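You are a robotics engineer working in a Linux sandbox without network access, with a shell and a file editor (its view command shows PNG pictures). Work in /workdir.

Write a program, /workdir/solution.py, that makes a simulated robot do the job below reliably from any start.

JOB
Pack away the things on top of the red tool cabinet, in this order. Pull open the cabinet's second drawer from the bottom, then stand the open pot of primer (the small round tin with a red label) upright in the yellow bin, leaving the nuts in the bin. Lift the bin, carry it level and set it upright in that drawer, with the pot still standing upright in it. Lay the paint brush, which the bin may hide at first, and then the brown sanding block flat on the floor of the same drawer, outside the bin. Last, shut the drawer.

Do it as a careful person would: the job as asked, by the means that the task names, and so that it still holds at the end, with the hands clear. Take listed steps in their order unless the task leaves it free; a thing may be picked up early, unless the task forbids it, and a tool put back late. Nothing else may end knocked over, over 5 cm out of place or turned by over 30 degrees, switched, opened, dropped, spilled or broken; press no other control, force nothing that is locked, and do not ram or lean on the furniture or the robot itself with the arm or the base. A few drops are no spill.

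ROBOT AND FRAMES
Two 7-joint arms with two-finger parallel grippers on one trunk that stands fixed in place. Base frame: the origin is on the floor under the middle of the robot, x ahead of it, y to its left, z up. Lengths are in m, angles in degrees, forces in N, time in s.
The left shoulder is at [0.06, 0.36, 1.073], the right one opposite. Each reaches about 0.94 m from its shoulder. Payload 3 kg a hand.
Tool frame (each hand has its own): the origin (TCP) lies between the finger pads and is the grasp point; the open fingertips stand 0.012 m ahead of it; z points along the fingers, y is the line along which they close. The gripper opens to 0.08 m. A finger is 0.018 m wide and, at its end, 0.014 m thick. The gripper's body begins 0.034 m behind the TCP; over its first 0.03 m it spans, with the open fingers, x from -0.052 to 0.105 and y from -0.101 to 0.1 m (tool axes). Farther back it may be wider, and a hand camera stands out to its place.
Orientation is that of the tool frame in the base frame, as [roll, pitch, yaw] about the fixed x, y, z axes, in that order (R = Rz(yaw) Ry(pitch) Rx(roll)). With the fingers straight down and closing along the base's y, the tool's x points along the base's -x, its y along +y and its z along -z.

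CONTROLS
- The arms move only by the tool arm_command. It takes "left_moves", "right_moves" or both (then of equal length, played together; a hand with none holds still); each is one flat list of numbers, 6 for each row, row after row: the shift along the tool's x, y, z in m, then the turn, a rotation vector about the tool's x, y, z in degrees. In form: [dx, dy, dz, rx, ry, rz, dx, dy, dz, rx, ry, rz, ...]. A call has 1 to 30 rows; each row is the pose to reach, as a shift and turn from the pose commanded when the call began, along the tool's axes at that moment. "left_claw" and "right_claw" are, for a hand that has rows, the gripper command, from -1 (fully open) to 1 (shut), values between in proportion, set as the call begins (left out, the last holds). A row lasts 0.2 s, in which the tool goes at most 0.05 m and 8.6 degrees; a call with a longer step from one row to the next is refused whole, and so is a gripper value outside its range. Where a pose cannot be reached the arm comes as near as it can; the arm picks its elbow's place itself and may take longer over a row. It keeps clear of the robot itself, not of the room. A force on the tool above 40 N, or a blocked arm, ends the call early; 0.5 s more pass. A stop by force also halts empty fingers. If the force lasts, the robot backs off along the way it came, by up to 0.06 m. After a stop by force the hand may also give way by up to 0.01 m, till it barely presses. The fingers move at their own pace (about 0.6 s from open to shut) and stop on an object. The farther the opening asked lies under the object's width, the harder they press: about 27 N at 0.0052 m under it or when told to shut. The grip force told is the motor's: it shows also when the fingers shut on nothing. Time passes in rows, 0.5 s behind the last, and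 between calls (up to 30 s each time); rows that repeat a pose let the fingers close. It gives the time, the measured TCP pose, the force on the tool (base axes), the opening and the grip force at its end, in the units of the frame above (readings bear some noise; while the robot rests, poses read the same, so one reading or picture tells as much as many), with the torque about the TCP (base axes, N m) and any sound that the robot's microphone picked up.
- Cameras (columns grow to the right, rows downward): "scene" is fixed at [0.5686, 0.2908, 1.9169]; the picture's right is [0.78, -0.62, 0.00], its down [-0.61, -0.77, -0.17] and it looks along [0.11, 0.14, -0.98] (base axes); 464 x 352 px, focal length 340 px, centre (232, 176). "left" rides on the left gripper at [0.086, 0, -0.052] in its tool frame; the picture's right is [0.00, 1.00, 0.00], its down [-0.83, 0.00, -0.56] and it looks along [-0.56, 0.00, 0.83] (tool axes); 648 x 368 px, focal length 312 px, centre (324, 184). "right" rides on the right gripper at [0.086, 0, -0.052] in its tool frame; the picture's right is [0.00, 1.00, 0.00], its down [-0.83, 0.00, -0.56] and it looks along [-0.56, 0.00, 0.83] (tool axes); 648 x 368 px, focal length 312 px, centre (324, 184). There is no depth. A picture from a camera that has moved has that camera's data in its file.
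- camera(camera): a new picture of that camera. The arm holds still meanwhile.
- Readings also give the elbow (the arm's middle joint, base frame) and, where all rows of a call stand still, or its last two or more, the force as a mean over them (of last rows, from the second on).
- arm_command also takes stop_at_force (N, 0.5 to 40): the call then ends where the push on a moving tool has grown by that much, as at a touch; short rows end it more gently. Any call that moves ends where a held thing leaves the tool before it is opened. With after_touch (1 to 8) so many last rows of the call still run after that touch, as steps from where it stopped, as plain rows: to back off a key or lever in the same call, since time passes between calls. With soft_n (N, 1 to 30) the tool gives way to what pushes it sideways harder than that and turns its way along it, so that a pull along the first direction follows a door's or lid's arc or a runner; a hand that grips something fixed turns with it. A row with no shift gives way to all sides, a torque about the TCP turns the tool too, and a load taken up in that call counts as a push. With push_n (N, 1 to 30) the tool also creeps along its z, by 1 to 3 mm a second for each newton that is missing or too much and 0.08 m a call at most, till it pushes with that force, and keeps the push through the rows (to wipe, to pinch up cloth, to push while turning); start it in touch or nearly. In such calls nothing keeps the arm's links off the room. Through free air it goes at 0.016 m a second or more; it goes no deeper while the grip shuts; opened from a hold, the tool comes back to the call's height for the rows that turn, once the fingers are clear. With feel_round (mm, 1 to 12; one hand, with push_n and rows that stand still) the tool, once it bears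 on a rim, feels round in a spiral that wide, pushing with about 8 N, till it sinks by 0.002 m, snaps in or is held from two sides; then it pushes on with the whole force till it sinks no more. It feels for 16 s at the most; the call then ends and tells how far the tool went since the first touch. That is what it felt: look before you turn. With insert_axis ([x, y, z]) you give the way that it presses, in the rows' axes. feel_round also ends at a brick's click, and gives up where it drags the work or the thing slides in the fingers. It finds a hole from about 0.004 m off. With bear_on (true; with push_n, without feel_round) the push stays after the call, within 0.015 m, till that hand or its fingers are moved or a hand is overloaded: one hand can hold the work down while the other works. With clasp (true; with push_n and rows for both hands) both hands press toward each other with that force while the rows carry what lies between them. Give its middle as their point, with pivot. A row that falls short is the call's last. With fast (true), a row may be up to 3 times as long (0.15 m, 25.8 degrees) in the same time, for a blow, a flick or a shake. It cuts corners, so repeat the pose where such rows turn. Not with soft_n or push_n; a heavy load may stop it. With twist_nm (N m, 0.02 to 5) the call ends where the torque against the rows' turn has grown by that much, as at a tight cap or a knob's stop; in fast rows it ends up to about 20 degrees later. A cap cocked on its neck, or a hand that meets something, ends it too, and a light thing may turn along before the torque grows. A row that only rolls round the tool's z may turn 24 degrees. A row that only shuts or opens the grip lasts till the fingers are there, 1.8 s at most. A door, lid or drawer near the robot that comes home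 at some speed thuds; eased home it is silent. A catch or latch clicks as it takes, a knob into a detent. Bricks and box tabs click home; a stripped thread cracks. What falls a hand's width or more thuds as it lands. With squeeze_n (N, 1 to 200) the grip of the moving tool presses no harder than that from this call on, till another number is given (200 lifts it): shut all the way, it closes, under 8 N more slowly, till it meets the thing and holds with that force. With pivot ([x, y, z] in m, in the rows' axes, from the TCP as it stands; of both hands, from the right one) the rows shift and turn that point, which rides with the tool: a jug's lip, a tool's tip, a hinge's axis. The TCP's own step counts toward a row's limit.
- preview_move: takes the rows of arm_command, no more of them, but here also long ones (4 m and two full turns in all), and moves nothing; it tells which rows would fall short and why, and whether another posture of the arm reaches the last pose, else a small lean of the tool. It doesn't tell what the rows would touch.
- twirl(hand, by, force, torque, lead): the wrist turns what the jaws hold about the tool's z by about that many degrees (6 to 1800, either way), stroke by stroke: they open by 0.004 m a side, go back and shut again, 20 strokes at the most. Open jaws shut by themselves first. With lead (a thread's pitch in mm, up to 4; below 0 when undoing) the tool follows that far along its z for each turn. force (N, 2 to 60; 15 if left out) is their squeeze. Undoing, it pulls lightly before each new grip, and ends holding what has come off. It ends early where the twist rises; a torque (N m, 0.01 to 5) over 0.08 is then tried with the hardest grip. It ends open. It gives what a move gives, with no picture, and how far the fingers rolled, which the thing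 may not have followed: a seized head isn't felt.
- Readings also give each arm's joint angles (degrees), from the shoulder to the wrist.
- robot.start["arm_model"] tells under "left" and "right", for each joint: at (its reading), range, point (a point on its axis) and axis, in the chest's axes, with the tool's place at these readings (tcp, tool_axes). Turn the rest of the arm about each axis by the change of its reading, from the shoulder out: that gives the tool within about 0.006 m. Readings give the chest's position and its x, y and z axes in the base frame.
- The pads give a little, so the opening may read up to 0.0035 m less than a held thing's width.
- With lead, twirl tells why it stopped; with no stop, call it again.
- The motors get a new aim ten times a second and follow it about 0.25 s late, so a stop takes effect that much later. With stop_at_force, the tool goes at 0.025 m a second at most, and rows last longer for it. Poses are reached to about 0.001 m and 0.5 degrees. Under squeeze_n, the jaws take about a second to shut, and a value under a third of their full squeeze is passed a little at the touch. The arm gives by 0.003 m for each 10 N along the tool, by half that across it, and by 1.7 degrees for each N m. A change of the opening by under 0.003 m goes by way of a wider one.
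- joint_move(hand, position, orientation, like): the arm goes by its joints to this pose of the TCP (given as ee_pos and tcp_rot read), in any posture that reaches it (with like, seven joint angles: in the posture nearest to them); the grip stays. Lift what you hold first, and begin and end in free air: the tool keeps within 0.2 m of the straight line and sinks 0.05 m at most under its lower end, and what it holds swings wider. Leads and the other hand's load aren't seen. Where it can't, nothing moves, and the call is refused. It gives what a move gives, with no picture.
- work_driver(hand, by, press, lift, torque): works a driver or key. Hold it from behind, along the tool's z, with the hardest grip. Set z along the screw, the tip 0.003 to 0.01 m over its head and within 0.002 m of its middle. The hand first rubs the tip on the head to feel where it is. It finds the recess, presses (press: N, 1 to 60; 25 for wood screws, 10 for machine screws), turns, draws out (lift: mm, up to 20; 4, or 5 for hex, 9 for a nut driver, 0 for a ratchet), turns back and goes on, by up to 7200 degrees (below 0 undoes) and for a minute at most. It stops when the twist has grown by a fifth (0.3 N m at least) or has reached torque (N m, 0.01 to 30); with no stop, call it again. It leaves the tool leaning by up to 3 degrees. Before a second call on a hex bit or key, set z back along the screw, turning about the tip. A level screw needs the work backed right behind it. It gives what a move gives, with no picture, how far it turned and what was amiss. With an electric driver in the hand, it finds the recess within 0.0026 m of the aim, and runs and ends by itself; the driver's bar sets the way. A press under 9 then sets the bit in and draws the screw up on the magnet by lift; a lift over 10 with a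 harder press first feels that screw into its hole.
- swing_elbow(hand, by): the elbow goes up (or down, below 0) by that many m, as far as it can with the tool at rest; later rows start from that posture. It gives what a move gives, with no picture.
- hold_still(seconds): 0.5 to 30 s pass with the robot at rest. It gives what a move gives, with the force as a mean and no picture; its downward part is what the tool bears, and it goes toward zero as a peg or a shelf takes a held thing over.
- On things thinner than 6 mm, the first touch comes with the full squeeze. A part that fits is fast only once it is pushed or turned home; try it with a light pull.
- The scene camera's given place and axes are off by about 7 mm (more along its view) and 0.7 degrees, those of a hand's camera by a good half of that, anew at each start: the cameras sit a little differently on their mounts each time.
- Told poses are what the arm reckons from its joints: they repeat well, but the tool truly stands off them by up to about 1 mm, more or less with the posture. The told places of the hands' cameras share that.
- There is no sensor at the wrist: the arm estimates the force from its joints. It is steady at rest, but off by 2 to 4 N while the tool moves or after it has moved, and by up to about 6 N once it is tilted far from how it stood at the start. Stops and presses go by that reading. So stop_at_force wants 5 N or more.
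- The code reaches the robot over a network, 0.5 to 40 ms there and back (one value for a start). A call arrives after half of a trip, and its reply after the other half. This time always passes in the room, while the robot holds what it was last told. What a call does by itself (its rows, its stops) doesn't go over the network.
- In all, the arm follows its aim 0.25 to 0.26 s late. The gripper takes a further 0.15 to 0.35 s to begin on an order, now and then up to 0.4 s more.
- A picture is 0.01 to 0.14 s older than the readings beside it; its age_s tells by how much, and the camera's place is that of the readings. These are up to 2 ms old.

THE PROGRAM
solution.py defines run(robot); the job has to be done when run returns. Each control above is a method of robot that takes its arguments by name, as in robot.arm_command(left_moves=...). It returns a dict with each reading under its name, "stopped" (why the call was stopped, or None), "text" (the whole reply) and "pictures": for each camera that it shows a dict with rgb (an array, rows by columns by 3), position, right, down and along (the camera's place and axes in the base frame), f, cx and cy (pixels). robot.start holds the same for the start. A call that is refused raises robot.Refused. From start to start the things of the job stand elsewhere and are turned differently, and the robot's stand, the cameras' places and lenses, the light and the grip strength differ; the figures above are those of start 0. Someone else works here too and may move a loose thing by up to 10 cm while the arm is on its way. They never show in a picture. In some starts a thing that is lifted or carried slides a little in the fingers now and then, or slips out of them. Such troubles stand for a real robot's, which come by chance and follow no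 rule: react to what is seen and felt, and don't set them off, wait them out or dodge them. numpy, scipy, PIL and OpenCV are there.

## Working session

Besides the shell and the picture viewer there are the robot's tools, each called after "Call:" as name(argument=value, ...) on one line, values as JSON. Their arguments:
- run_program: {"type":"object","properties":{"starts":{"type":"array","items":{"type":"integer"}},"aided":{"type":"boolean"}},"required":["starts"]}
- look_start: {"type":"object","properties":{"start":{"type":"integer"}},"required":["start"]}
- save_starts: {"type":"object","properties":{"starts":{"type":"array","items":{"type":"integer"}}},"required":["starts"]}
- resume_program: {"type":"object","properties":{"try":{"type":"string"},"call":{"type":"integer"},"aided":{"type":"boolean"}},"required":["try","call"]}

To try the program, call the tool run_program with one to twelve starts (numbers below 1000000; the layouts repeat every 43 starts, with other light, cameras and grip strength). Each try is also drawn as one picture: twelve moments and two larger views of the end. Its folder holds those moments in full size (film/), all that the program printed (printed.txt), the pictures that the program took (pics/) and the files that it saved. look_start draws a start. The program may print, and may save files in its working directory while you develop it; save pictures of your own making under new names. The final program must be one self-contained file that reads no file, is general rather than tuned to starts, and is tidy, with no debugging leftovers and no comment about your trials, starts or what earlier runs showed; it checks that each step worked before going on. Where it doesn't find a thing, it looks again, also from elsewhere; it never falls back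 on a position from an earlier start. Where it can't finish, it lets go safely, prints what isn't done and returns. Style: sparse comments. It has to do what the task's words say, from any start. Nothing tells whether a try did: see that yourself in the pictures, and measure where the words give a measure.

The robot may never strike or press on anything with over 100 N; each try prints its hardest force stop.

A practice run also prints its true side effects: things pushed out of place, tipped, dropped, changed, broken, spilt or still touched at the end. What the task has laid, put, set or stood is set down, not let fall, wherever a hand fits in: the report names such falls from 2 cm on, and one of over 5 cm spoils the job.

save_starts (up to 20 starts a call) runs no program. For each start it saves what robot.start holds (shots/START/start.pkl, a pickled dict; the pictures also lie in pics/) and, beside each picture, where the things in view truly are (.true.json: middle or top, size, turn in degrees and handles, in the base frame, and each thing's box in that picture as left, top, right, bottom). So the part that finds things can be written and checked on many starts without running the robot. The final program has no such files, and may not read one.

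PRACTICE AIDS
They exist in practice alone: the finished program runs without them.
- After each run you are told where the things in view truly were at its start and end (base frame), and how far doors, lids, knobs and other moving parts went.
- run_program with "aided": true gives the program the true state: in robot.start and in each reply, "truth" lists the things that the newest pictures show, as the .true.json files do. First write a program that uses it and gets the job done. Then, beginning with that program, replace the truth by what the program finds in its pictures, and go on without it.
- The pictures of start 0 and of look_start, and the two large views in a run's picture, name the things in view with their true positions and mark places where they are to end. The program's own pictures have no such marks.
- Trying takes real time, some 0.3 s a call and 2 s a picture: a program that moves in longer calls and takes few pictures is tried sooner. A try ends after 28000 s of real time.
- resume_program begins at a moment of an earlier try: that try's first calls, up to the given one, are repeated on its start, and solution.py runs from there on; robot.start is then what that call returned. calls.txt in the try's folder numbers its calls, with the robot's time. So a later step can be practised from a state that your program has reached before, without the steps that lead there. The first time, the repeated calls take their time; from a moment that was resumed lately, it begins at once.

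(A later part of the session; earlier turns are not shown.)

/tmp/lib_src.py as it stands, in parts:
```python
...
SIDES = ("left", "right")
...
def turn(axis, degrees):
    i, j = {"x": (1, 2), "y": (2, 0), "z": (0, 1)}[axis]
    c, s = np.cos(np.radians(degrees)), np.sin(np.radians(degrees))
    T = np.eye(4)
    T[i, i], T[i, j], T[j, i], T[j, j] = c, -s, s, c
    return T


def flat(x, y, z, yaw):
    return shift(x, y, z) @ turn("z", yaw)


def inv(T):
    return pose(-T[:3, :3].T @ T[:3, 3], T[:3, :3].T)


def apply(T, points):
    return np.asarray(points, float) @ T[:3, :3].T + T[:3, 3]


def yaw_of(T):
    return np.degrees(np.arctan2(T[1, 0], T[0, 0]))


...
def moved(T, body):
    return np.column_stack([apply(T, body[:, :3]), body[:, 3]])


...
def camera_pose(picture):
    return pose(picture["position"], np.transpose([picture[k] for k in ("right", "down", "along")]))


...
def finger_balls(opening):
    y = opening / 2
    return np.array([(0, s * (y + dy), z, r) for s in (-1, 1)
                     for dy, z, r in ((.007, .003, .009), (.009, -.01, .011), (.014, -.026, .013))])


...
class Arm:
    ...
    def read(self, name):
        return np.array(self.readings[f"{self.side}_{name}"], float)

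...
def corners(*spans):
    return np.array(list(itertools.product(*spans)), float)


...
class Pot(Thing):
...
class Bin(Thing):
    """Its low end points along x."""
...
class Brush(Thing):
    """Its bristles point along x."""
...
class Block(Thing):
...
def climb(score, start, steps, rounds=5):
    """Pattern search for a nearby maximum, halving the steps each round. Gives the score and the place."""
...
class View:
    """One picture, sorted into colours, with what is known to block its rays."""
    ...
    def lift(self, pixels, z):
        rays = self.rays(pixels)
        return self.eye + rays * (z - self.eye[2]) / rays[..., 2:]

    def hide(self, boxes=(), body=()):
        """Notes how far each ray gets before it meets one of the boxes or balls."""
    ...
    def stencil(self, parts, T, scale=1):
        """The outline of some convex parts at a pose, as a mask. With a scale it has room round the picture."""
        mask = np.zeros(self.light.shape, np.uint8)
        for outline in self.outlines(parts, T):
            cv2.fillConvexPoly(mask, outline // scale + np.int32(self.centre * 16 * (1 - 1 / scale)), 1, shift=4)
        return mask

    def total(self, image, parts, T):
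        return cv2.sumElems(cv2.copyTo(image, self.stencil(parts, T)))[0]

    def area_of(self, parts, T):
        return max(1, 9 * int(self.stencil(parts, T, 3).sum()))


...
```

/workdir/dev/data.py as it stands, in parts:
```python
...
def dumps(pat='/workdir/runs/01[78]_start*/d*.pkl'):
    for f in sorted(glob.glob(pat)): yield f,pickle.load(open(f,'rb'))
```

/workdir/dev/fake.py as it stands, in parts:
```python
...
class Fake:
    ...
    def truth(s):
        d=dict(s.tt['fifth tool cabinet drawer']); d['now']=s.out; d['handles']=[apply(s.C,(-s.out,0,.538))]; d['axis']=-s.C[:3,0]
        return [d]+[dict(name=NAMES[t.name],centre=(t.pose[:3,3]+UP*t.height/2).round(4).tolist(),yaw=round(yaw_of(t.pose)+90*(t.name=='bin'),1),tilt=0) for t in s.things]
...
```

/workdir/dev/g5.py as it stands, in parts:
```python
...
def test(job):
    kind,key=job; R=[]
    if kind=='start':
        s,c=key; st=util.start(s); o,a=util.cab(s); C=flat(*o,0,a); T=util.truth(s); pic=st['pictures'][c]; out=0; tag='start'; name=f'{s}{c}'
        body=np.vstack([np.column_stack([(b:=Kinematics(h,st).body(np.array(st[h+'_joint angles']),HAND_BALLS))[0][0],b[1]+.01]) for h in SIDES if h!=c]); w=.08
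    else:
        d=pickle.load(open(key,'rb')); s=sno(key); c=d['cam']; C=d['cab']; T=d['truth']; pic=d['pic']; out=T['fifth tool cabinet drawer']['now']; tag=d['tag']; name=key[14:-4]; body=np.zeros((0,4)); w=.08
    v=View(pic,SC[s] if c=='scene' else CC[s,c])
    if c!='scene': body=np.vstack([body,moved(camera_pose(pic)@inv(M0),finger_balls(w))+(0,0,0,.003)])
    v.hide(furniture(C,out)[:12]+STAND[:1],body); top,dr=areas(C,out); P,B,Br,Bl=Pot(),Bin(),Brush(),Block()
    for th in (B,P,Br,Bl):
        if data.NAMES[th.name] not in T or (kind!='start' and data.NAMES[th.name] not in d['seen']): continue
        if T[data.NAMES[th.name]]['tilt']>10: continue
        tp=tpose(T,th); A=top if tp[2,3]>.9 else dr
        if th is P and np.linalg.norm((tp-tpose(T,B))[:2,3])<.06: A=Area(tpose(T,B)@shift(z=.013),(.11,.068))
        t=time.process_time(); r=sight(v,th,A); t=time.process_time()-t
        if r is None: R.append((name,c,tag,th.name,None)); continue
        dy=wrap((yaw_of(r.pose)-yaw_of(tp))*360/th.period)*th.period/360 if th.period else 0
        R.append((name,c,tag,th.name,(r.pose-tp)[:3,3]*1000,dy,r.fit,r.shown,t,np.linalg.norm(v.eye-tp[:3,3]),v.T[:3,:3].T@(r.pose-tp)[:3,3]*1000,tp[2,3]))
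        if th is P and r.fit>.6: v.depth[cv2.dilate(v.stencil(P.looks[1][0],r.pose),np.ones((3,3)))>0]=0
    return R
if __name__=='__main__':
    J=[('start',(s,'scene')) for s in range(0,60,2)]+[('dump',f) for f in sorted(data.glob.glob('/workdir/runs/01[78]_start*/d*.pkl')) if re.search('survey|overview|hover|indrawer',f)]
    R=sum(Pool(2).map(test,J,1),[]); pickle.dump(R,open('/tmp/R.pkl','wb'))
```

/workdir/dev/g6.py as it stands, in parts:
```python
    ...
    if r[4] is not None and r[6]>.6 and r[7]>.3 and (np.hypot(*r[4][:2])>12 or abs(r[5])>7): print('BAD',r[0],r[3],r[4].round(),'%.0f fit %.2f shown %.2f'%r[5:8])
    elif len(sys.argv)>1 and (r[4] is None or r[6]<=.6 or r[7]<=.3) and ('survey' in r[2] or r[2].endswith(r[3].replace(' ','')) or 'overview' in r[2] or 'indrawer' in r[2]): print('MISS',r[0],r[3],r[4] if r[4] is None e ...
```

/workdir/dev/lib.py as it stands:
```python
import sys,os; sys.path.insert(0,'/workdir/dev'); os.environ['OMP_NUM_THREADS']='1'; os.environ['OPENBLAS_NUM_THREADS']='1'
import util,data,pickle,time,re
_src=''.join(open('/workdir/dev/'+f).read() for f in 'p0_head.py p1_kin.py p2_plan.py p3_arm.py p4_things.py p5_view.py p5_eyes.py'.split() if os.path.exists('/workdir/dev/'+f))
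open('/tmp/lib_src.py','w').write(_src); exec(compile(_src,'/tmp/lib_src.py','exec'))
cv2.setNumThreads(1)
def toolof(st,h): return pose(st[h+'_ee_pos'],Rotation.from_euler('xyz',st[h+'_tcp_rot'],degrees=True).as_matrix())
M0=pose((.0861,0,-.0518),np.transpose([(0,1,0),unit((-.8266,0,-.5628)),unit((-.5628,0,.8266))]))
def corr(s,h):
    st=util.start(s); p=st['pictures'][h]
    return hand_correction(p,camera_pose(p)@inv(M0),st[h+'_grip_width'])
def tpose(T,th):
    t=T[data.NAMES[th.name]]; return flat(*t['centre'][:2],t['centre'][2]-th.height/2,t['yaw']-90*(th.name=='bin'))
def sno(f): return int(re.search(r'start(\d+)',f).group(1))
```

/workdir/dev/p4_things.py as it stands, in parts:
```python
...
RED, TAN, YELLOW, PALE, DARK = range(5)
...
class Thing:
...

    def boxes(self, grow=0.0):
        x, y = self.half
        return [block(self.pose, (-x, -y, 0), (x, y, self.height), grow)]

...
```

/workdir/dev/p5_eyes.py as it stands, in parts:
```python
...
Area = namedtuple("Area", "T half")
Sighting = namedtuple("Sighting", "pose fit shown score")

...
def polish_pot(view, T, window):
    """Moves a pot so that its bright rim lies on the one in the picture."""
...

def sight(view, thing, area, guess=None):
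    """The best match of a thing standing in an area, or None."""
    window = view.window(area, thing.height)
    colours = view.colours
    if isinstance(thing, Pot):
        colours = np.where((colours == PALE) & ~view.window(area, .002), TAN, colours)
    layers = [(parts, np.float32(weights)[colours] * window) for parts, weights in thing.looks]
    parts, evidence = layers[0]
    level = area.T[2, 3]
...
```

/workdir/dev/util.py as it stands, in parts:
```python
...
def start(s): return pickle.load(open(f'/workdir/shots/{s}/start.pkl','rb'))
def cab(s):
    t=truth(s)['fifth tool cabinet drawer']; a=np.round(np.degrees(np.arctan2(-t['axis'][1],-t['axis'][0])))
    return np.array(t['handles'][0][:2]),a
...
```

View /tmp/m.png

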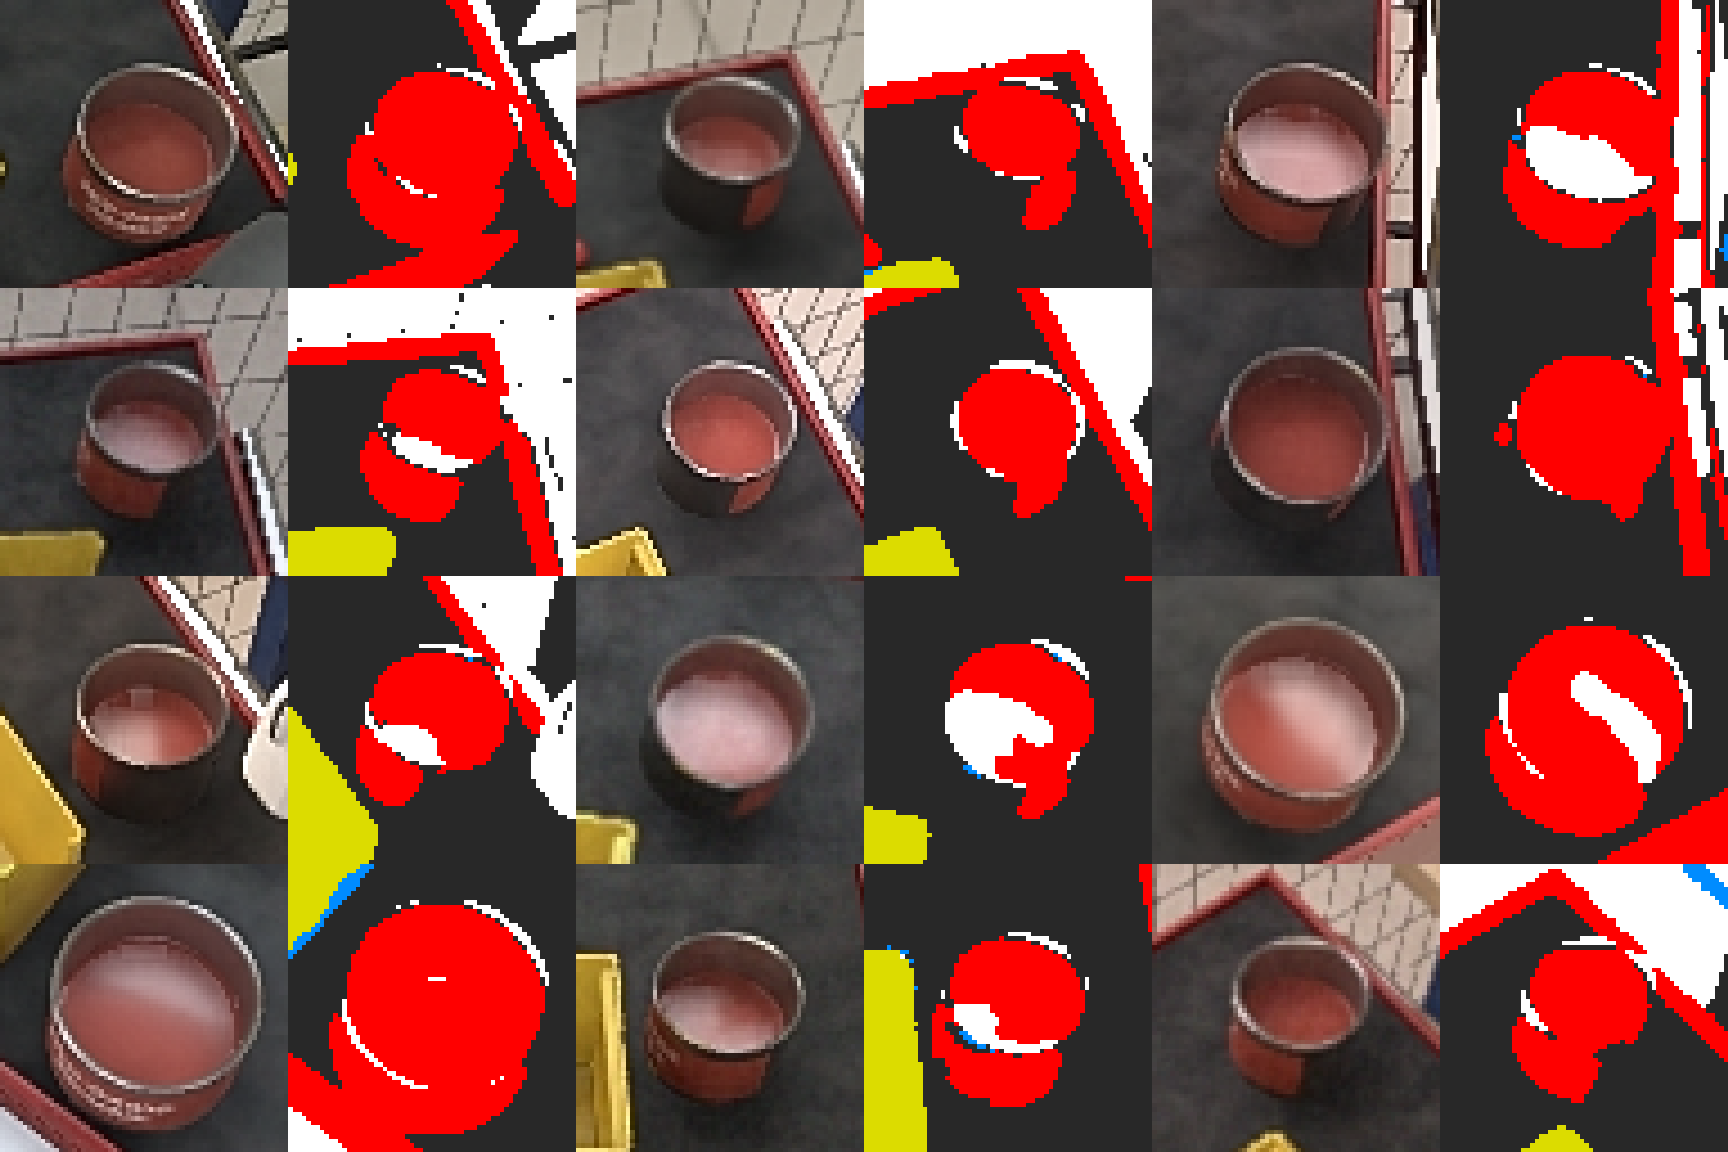

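```bash
cd /workdir/dev; python3 - <<'E'
s=open('p5_eyes.py').read()
old=s[s.index("def sight("):]
new='''def first_guesses(view, thing, area, evidence):
    """Poses that put the thing on the largest patches of its colour."""
    middle = np.vstack(thing.looks[0][0]).mean(0)
    level = area.T[2, 3] + middle[2]
    density = view.f / max(.1, (level - view.eye[2]) / min(view.T[2, 2], -.5))
    thick = cv2.morphologyEx(np.uint8(evidence > .5), cv2.MORPH_OPEN, np.ones((max(2, int(.4 * thing.half[1] * density)),) * 2))
    _, _, stats, centres = cv2.connectedComponentsWithStats(thick)
    for i in np.argsort(-stats[1:, 4])[:4] + 1:
        if stats[i, 4] > .1 * np.prod(thing.half) * density ** 2:
            p = view.lift(centres[i], level)
            yield [(*(p - apply(turn("z", yaw), middle))[:2], yaw) for yaw in range(0, thing.period or 1, 15)]


def sight(view, thing, area, guess=None):
    """The best match of a thing that stands in an area, or None. A match near the guess is preferred."""
    window = view.window(area, thing.height)
    colours = view.colours
    if isinstance(thing, Pot):
        colours = np.where((colours == PALE) & ~view.window(area, .002), TAN, colours)
    layers = [(parts, np.float32(weights)[colours] * window) for parts, weights in thing.looks]
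    (parts, evidence), back = layers[0], inv(area.T)
    limit = np.add(area.half, .015 - thing.half[1])

    def at(x):
        return flat(*apply(area.T, (*np.clip(apply(back, (*x[:2], 0))[:2], -limit, limit), 0)), x[2])

    def score(x):
        T = at(x)
        return sum(view.total(image, parts, T) for parts, image in layers) - 1e3 * np.hypot(*T[:2, 3] - x[:2])

    steps = np.array([.016, .016, 8 if thing.period else 0])
    matches = [climb(score, x, steps, 3) for turned in first_guesses(view, thing, area, evidence)
               for x in sorted(turned, key=score)[-4:]]
    matches = [climb(score, x, steps / 6, 3) for _, x in sorted(matches, key=lambda m: m[0])[-2:]]
    if guess is not None:
        best, x = climb(score, (*guess[:2, 3], yaw_of(guess)), steps / 3, 4)
        matches.append((1.06 * best, x))
    best, x = max(matches, key=lambda m: m[0], default=(0, None))
    if best <= 0:
        return None
    T = polish_pot(view, at(x), window) if isinstance(thing, Pot) else at(x)
    inside, whole = view.stencil(parts, T), view.stencil(thing.outline(), T)
    halo = 2 * int(.012 * view.f / np.linalg.norm(T[:3, 3] - view.eye)) + 3
    around = cv2.dilate(whole, np.ones((halo, halo))) - cv2.dilate(whole, np.ones((3, 3)))
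    good, bad, stray = ((evidence * mask).clip(0).sum() for mask in (inside, -1.0 * inside, around))
    return Sighting(T, good / (good + bad + stray + 1), good / view.area_of(parts, T))
'''
s=s.replace(old,new).replace('"pose fit shown score"','"pose fit shown"')
open('p5_eyes.py','w').write(s)
s=open('p4_things.py').read()
s=s.replace('''    def boxes(self, grow=0.0):
        x, y = self.half
''','''    def outline(self):
        return [part for parts, _ in self.looks for part in parts]

    def boxes(self, grow=0.0):
        x, y = self.half
''',1)
open('p4_things.py','w').write(s)
s=open('g5.py').read()
s=s.replace("r=sight(v,th,A);","r=sight(v,th,A,tp@flat(*rng.normal(0,.005,2),0,rng.normal(0,2)) if tag not in('start','overview_pot') else None);").replace("kind,key=job; R=[]","kind,key=job; R=[]; rng=np.random.default_rng(1)")
s=s.replace("J=[('start',(s,'scene')) for s in range(0,60,2)]","J=[('start',(s,c)) for s in range(0,60) for c in ('scene','left','right')]").replace("tag='start';","tag='start' if c=='scene' else 'hstart';")
open('g5.py','w').write(s)
E
sed -i 's/r\[6\]>.6/r[6]>.78/g; s/r\[6\]<=.6/r[6]<=.78/' g6.py; time python3 g5.py; python3 g6.py 1
```

```text
('bin', 'hover') 20 none
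('bin', 'hover*') 9/9 err 3.6 max 8.4 yaw 0.7 max 1.3 fit 0.92 min 0.89 shown 0.40 t 0.4 cam [0.1 3.1 1.5]
('bin', 'hstart') 111/120 err 4.8 max 10.1 yaw 0.3 max 2.0 fit 0.99 min 0.91 shown 0.66 t 0.3 cam [-0.3 -3.1 -2.7]
('bin', 'indrawer-dr') 3/3 err 3.9 max 4.1 yaw 0.7 max 1.3 fit 0.92 min 0.91 shown 0.79 t 0.3 cam [-0.6 -2.3  0.2]
('bin', 'overview') 6/6 err 4.5 max 7.0 yaw 0.3 max 0.7 fit 0.95 min 0.94 shown 0.91 t 0.3 cam [ 0.1 -3.3 -0.5]
('bin', 'start') 60/60 err 2.6 max 15.7 yaw 1.2 max 179.7 fit 0.95 min 0.90 shown 0.89 t 0.2 cam [ 1.2  0.8 -0.8]
('bin', 'survey') 32/35 err 3.0 max 5.5 yaw 0.7 max 2.7 fit 0.94 min 0.91 shown 0.89 t 0.2 cam [ 0.4  1.4 -1.1]
('bin', 'survey-dr') 14/19 err 2.4 max 7.2 yaw 0.7 max 2.0 fit 0.81 min 0.80 shown 0.62 t 0.3 cam [1.  0.2 0.4]
('brush', 'hover') 3/21 err 6.8 max 410.4 yaw 1.4 max 97.3 fit 0.89 min 0.88 shown 0.77 t 0.2 cam [-0.2  5.9  3.4]
('brush', 'hover*') 6/8 err 1.9 max 2.4 yaw 0.4 max 1.1 fit 0.93 min 0.91 shown 0.84 t 0.2 cam [-1.3 -0.1 -0.5]
('brush', 'hstart') 53/120 err 8.4 max 370.5 yaw 2.1 max 168.0 fit 0.92 min 0.78 shown 0.56 t 0.3 cam [-1.5  2.2  0.9]
('brush', 'indrawer-dr') 3/3 err 5.0 max 6.2 yaw 0.7 max 1.4 fit 0.95 min 0.94 shown 0.90 t 0.2 cam [-1.8 -2.5 -0.5]
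('brush', 'overview') 6/6 err 3.8 max 6.3 yaw 1.2 max 1.7 fit 0.95 min 0.94 shown 0.87 t 0.3 cam [-0.9 -1.7 -0.5]
('brush', 'start') 56/60 err 2.4 max 7.4 yaw 1.0 max 3.0 fit 0.97 min 0.89 shown 0.77 t 0.1 cam [-0.3 -1.3 -0.1]
('brush', 'survey') 40/41 err 2.4 max 5.2 yaw 1.0 max 2.1 fit 0.98 min 0.96 shown 0.76 t 0.1 cam [ 0.2 -0.2 -0.5]
('brush', 'survey-dr') 9/9 err 4.9 max 7.1 yaw 0.7 max 2.1 fit 0.98 min 0.97 shown 0.72 t 0.2 cam [ 0.7  1.4 -0.9]
('pot', 'hover') 8/20 err 2.0 max 3.9 yaw 0.0 max 0.0 fit 0.98 min 0.97 shown 0.89 t 0.3 cam [-0.8 -1.2 -1.4]
('pot', 'hover*') 8/9 err 1.9 max 3.7 yaw 0.0 max 0.0 fit 0.94 min 0.89 shown 0.95 t 0.3 cam [ 0.1 -1.6 -0.7]
('pot', 'hstart') 32/120 err 4.7 max 156.1 yaw 0.0 max 0.0 fit 0.88 min 0.78 shown 0.77 t 0.3 cam [ 1.1 -2.5 -1.7]
('pot', 'indrawer-dr') 3/3 err 4.6 max 7.1 yaw 0.0 max 0.0 fit 0.99 min 0.98 shown 0.94 t 0.3 cam [-1.5 -1.  -1.8]
('pot', 'overview') 6/6 err 2.9 max 5.1 yaw 0.0 max 0.0 fit 0.94 min 0.89 shown 0.94 t 0.3 cam [-0.4 -2.6 -0. ]
('pot', 'start') 54/60 err 1.4 max 3.7 yaw 0.0 max 0.0 fit 0.97 min 0.82 shown 0.83 t 0.2 cam [-0.3 -0.9  0.3]
('pot', 'survey') 26/35 err 1.7 max 3.2 yaw 0.0 max 0.0 fit 0.99 min 0.87 shown 0.87 t 0.2 cam [ 0.3 -1.1  0.3]
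('pot', 'survey-dr') 15/18 err 8.3 max 17.8 yaw 0.0 max 0.0 fit 0.91 min 0.81 shown 0.44 t 0.2 cam [-1.6  7.3 -3.6]
('sanding block', 'hover') 10/33 err 1.3 max 8.1 yaw 0.6 max 1.6 fit 0.98 min 0.91 shown 0.93 t 0.2 cam [0.3 0.2 0.1]
('sanding block', 'hstart') 70/120 err 2.9 max 22.0 yaw 0.6 max 6.4 fit 0.97 min 0.84 shown 0.89 t 0.2 cam [-0.   0.2  0.2]
('sanding block', 'indrawer-dr') 4/4 err 3.7 max 5.3 yaw 0.3 max 3.3 fit 0.92 min 0.82 shown 0.87 t 0.2 cam [-1.8 -0.8  0. ]
('sanding block', 'overview') 6/6 err 3.0 max 7.2 yaw 1.0 max 3.3 fit 0.99 min 0.88 shown 0.91 t 0.1 cam [-0.2 -1.  -0. ]
('sanding block', 'start') 57/60 err 3.0 max 8.8 yaw 1.0 max 6.3 fit 0.98 min 0.91 shown 0.84 t 0.1 cam [-1.  -2.4  0.8]
('sanding block', 'survey') 47/49 err 2.1 max 4.8 yaw 0.8 max 4.2 fit 0.99 min 0.98 shown 0.90 t 0.1 cam [-0.8 -1.2  0.5]
('sanding block', 'survey-dr') 8/9 err 2.7 max 5.2 yaw 1.3 max 3.3 fit 0.98 min 0.82 shown 0.78 t 0.1 cam [-0.2  0.1 -0. ]
BAD 0left brush [-12.  -9.   0.] 0 fit 0.96 shown 0.37
BAD 1scene bin [ 4. -7.  0.] -180 fit 0.93 shown 0.87
BAD 3right pot [-93. -97.   0.] 0 fit 0.86 shown 0.74
BAD 5scene bin [  2. -16.   0.] -176 fit 0.93 shown 0.46
BAD 5right pot [-40.   4.   0.] 0 fit 0.80 shown 0.73
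BAD 6scene bin [-2. -7.  0.] -177 fit 0.92 shown 0.80
BAD 7right brush [ 66. -18.   0.] -25 fit 0.80 shown 0.51
BAD 8right brush [79. 17.  0.] 49 fit 0.89 shown 0.52
BAD 9left brush [  47. -129.    0.] 12 fit 0.83 shown 0.54
BAD 11left brush [ 173. -117.    0.] -101 fit 0.92 shown 0.45
BAD 12right pot [-35.  10.   0.] 0 fit 0.82 shown 0.77
BAD 16right brush [119.  39.   0.] -75 fit 0.99 shown 0.39
BAD 17left sanding block [21.  8.  0.] 0 fit 0.93 shown 0.60
BAD 24right sanding block [ 2. 12.  0.] 0 fit 0.97 shown 0.78
BAD 25left brush [ 27. -42.   0.] 160 fit 0.87 shown 0.67
BAD 28right brush [ 10. -38.   0.] 5 fit 0.80 shown 0.62
BAD 29left brush [16. -3.  0.] -2 fit 0.87 shown 0.82
BAD 29right brush [ 49. 163.   0.] -19 fit 0.86 shown 0.45
BAD 29right sanding block [12. 11.  0.] 6 fit 0.86 shown 0.67
BAD 30scene bin [-1. -9.  0.] -179 fit 0.95 shown 0.89
BAD 30right brush [137. -81.   0.] 44 fit 0.89 shown 0.46
BAD 31left brush [124. -36.   0.] 29 fit 0.80 shown 0.45
BAD 32left pot [141.  67.   0.] 0 fit 0.79 shown 0.44
BAD 35scene bin [-4. -5.  0.] -177 fit 0.94 shown 0.84
BAD 35right sanding block [10.  8.  0.] -2 fit 0.96 shown 0.92
BAD 36left pot [-38.  40.   0.] 0 fit 0.86 shown 0.59
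BAD 41scene bin [-2. -2.  0.] -179 fit 0.96 shown 0.86
BAD 41left brush [-13.   3.   0.] -1 fit 0.97 shown 0.82
BAD 41right pot [-41.  10.   0.] 0 fit 0.81 shown 0.64
BAD 42right pot [-33.  -2.   0.] 0 fit 0.83 shown 0.66
BAD 45right brush [ 44. 144.   0.] -78 fit 0.78 shown 0.52
BAD 46left brush [-99. 210.   0.] 46 fit 0.83 shown 0.43
BAD 46right pot [-68. -59.   0.] 0 fit 0.78 shown 0.68
BAD 48scene bin [ 0. -6.  0.] -178 fit 0.94 shown 0.78
BAD 48right pot [-41.   7.   0.] 0 fit 0.80 shown 0.78
BAD 49right pot [-29.   4.   0.] 0 fit 0.88 shown 0.76
BAD 49right brush [ 4. 54.  0.] 19 fit 0.86 shown 0.43
BAD 50scene bin [-2. -6.  0.] -180 fit 0.93 shown 0.89
BAD 50right brush [ 68. -81.   0.] -12 fit 0.82 shown 0.55
BAD 51scene bin [-2. -4.  0.] 180 fit 0.94 shown 0.89
BAD 51left pot [-102.   -5.    0.] 0 fit 0.83 shown 0.31
BAD 51right brush [79.  6.  0.] 49 fit 0.87 shown 0.55
BAD 53right brush [ -35. -280.    0.] -168 fit 0.80 shown 0.51
BAD 54scene bin [-1. -6.  0.] -179 fit 0.94 shown 0.89
BAD 54right brush [21.  6.  0.] 1 fit 0.87 shown 0.61
BAD 54right sanding block [10. 18.  0.] 1 fit 0.99 shown 0.39
BAD 55scene bin [-1. -4.  0.] 179 fit 0.98 shown 0.73
BAD 55right brush [129. 105.   0.] -138 fit 0.79 shown 0.51
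BAD 56left brush [ -24. -370.    0.] -161 fit 0.93 shown 0.49
BAD 56right brush [ 77. 104.   0.] 27 fit 0.79 shown 0.63
BAD 57right pot [-116.  -39.    0.] 0 fit 0.91 shown 0.49
BAD 59right brush [-13.  -2.   0.] 1 fit 0.94 shown 0.35
BAD 017_start36/d213_scene_survey pot [-12.   3.   2.] 0 fit 0.92 shown 0.65
MISS 017_start36/d213_scene_survey sanding block (array([-20.,   2.,   0.]), '1 fit 0.75 shown 0.39')
MISS 017_start36/d241_scene_survey bin None
MISS 017_start36/d241_scene_survey pot None
MISS 018_start0/d064_left_hover_pot pot (array([-56.,  24.,   0.]), '0 fit 0.65 shown 0.41')
BAD 018_start0/d123_left_hover_bin brush [ 326. -249.    0.] 97 fit 0.88 shown 0.49
MISS 018_start0/d268_scene_survey bin None
MISS 018_start0/d268_scene_survey pot None
MISS 018_start14/d203_left_hover_brush brush (array([ 1., -1.,  0.]), '-0 fit 0.97 shown 0.22')
MISS 018_start14/d347_scene_survey sanding block None
MISS 018_start2/d135_scene_survey bin (array([ 2., -1., -1.]), '-1 fit 0.74 shown 0.62')
MISS 018_start2/d135_scene_survey pot (array([ 7., -2.,  2.]), '0 fit 0.34 shown 0.11')
MISS 018_start2/d156_scene_survey bin (array([ 0., -1., -1.]), '-1 fit 0.74 shown 0.62')
MISS 018_start2/d156_scene_survey pot None
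MISS 018_start2/d202_scene_survey bin (array([-1., -1., -1.]), '-1 fit 0.75 shown 0.62')
MISS 018_start2/d202_scene_survey pot (array([ 7., -2.,  2.]), '0 fit 0.36 shown 0.12')
MISS 018_start2/d241_scene_survey bin (array([-1., -1., -1.]), '-1 fit 0.74 shown 0.62')
MISS 018_start2/d241_scene_survey pot (array([ 7., -2.,  2.]), '0 fit 0.34 shown 0.11')
BAD 018_start2/d275_scene_survey pot [-18.  -1.   2.] 0 fit 0.91 shown 0.67
MISS 018_start2/d304_scene_survey bin None
MISS 018_start2/d304_scene_survey sanding block None
MISS 018_start23/d006_scene_survey pot (array([1., 2., 0.]), '0 fit 0.76 shown 0.73')
MISS 018_start23/d043_scene_survey pot (array([1., 1., 0.]), '0 fit 0.76 shown 0.71')
MISS 018_start23/d072_scene_survey pot (array([1., 1., 0.]), '0 fit 0.77 shown 0.72')
MISS 018_start27/d159_right_hover_brush brush (array([-2.,  6.,  0.]), '0 fit 0.97 shown 0.28')
MISS 018_start27/d293_scene_survey bin (array([-2.,  1., -1.]), '-0 fit 0.77 shown 0.44')
MISS 018_start27/d321_scene_survey brush None
MISS 018_start8/d006_scene_survey pot (array([ 2., -2.,  0.]), '0 fit 0.74 shown 0.82')
MISS 018_start8/d048_scene_survey pot (array([ 1., -2.,  0.]), '0 fit 0.74 shown 0.82')
MISS 018_start8/d072_scene_survey pot (array([ 2., -2.,  0.]), '0 fit 0.74 shown 0.83')
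real	2m10.673s
user	3m56.600s
sys	0m16.769s
```

```bash
cd /workdir/dev; cat > g7.py <<'E'
from lib import *
CC=pickle.load(open('/tmp/corr.pkl','rb')); PAL=np.array([(0,0,255),(255,140,0),(0,220,220),(255,255,255),(40,40,40)],np.uint8); ims=[]
for f in ('018_start0/d064_left_hover_pot','018_start0/d123_left_hover_bin','018_start14/d067_left_hover_bin','018_start27/d159_right_hover_brush'):
    d=pickle.load(open('/workdir/runs/'+f+'.pkl','rb')); v=View(d['pic'],CC[sno(f),d['cam']]); im=d['pic']['rgb'][:,:,::-1].copy()
    for th in (Pot(),Bin(),Brush()):
        cv2.drawContours(im,cv2.findContours(v.stencil(th.looks[0][0],tpose(d['truth'],th)),cv2.RETR_LIST,cv2.CHAIN_APPROX_NONE)[0],-1,(0,255,0),1)
    ims.append(np.hstack([im,PAL[v.colours]]))
cv2.imwrite('/tmp/m.png',np.vstack(ims))
E
python3 g7.py
```

```text
(no output)
```

View /tmp/m.png

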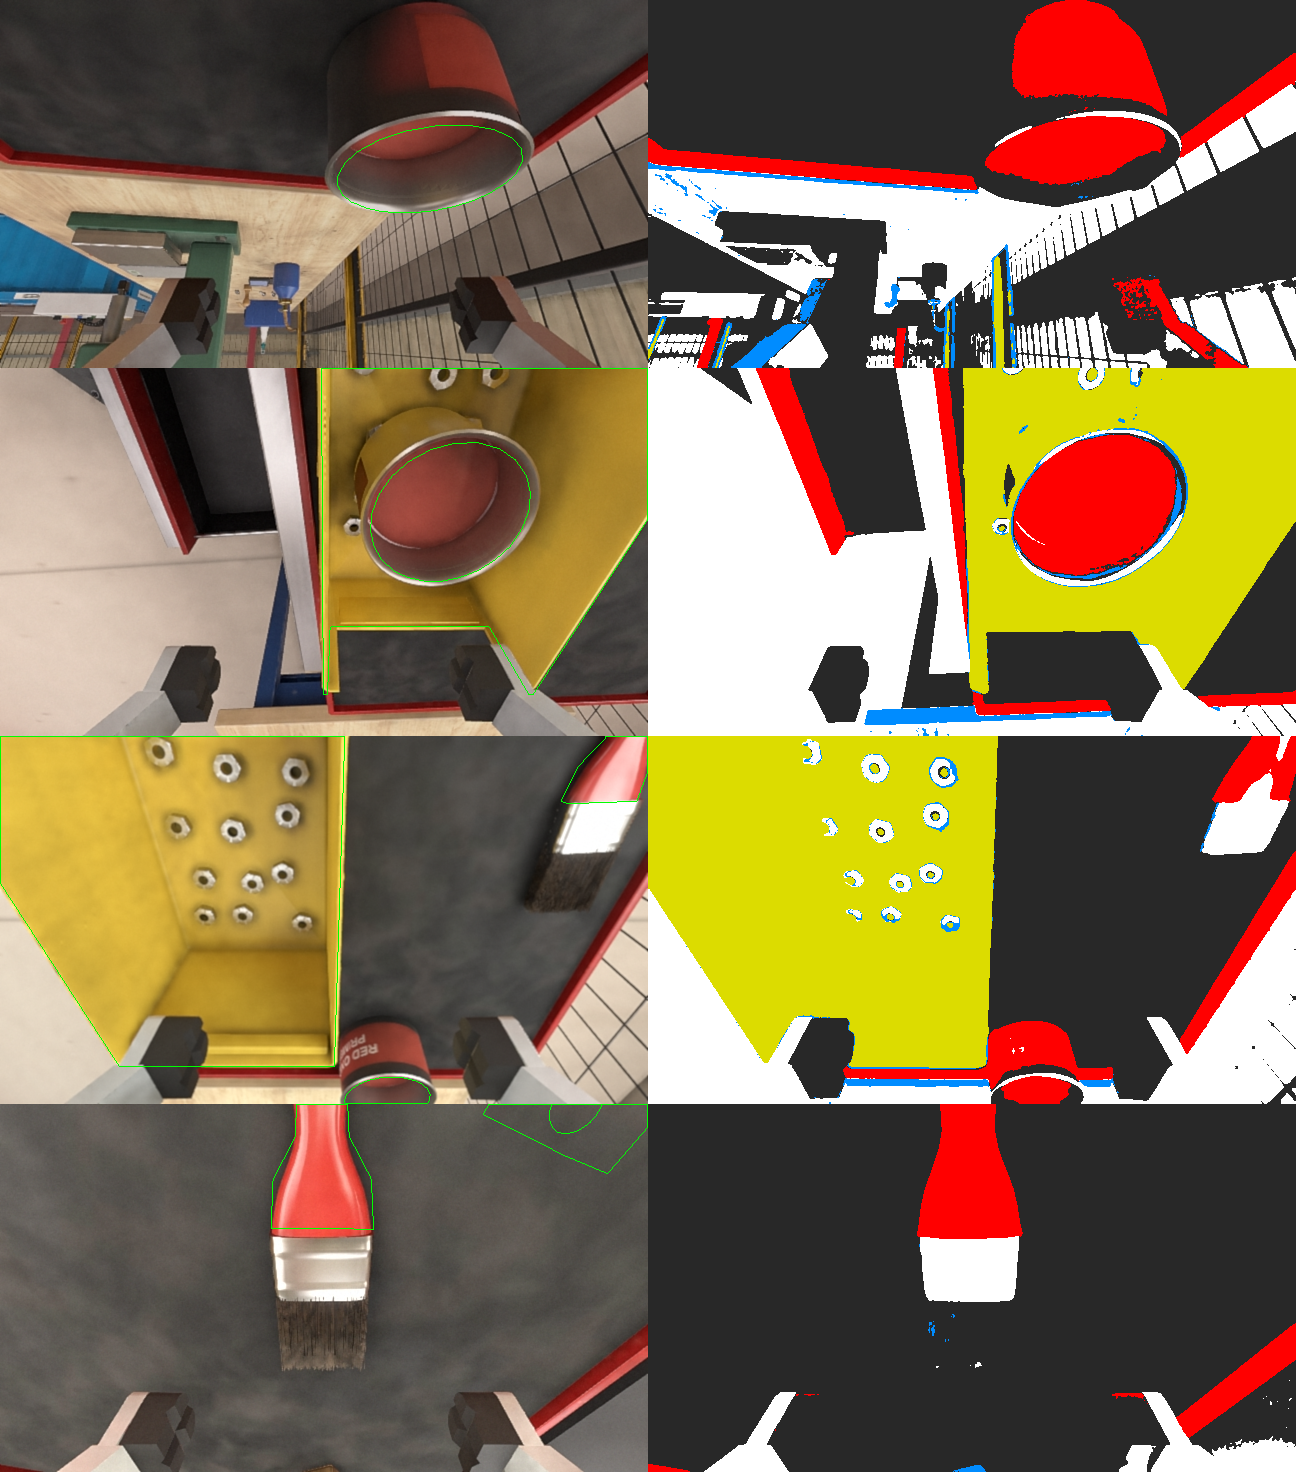

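```bash
cd /workdir/dev; cat > g8.py <<'E'
from lib import *
CC=pickle.load(open('/tmp/corr.pkl','rb')); V=[]
for s in range(0,60):
    st=util.start(s); o,a=util.cab(s)
    for h in SIDES: V.append((View(st['pictures'][h],CC[s,h]),util.truth(s),flat(*o,0,a),st['pictures'][h]))
for f,d in data.dumps():
    if 'overview' in f or 'hover' in f: V.append((View(d['pic'],CC[sno(f),d['cam']]),d['truth'],d['cab'],d['pic']))
def binparts(p):
    fx,fy,tx,ty,low,h=p
    def box(x,y,z): c=corners(x,y,(0,z)); k=c[:,2:]/h; return np.hstack([c[:,:2]*((1-k)*(fx,fy)+k*(tx,ty)),c[:,2:]])
    return [box((-1,1),(-1,1),low),box((-1,1),(-1,-.96),h),box((-1,1),(.96,1),h),box((-1,-.94),(-1,1),h)]
def brushparts(p):
    e,w1,w2,w3,w4,x4,f=p
    return [np.vstack([corners([x],(-y,y),(.005,.012)) for x,y in part]) for part in (((e,.005),(-.102,.013),(-.086,w1),(-.04,w2)),((-.04,w2),(-.025,w3)),((-.025,w3),(x4,w4),(f,.0245)))]
for th,mk,p0 in ((Bin(),binparts,(.1115,.068,.117,.0735,.065,.125)),(Brush(),brushparts,(-.11,.0155,.0095,.011,.0215,-.008,.015)),(Block(),lambda p:[corners((-p[0],p[0]),(-p[1],p[1]),(p[2],p[3]))],(.054,.03,.002,.029))):
    D=[]
    for v,T,C,pic in V:
        if data.NAMES[th.name] not in T: continue
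        tp=tpose(T,th); dist=np.linalg.norm(v.eye-tp[:3,3])
        if tp[2,3]<.9 or dist>(.55 if th.name=='bin' else .42): continue
        v.depth[:]=9; v.hide((),moved(camera_pose(pic)@inv(M0),finger_balls(.08))+(0,0,0,.003))
        ev=np.float32(th.looks[0][1])[v.colours]*(v.depth>0)
        if v.total(ev,th.looks[0][0],tp)*dist**2/312**2>(.01 if th.name=='bin' else .001): D.append((v,ev,tp,dist**2))
    b,p=climb(lambda p:sum(v.total(ev,mk(p),tp)*w for v,ev,tp,w in D),p0,[.002]*len(p0),3); print(th.name,len(D),p.round(4))
E
python3 g8.py
```

```text
bin 124 [0.113  0.072  0.1175 0.0745 0.071  0.1255]
brush 13 [-0.1135  0.017   0.011   0.0115  0.02   -0.0065  0.018 ]
sanding block 26 [0.0545 0.031  0.003  0.028 ]
```

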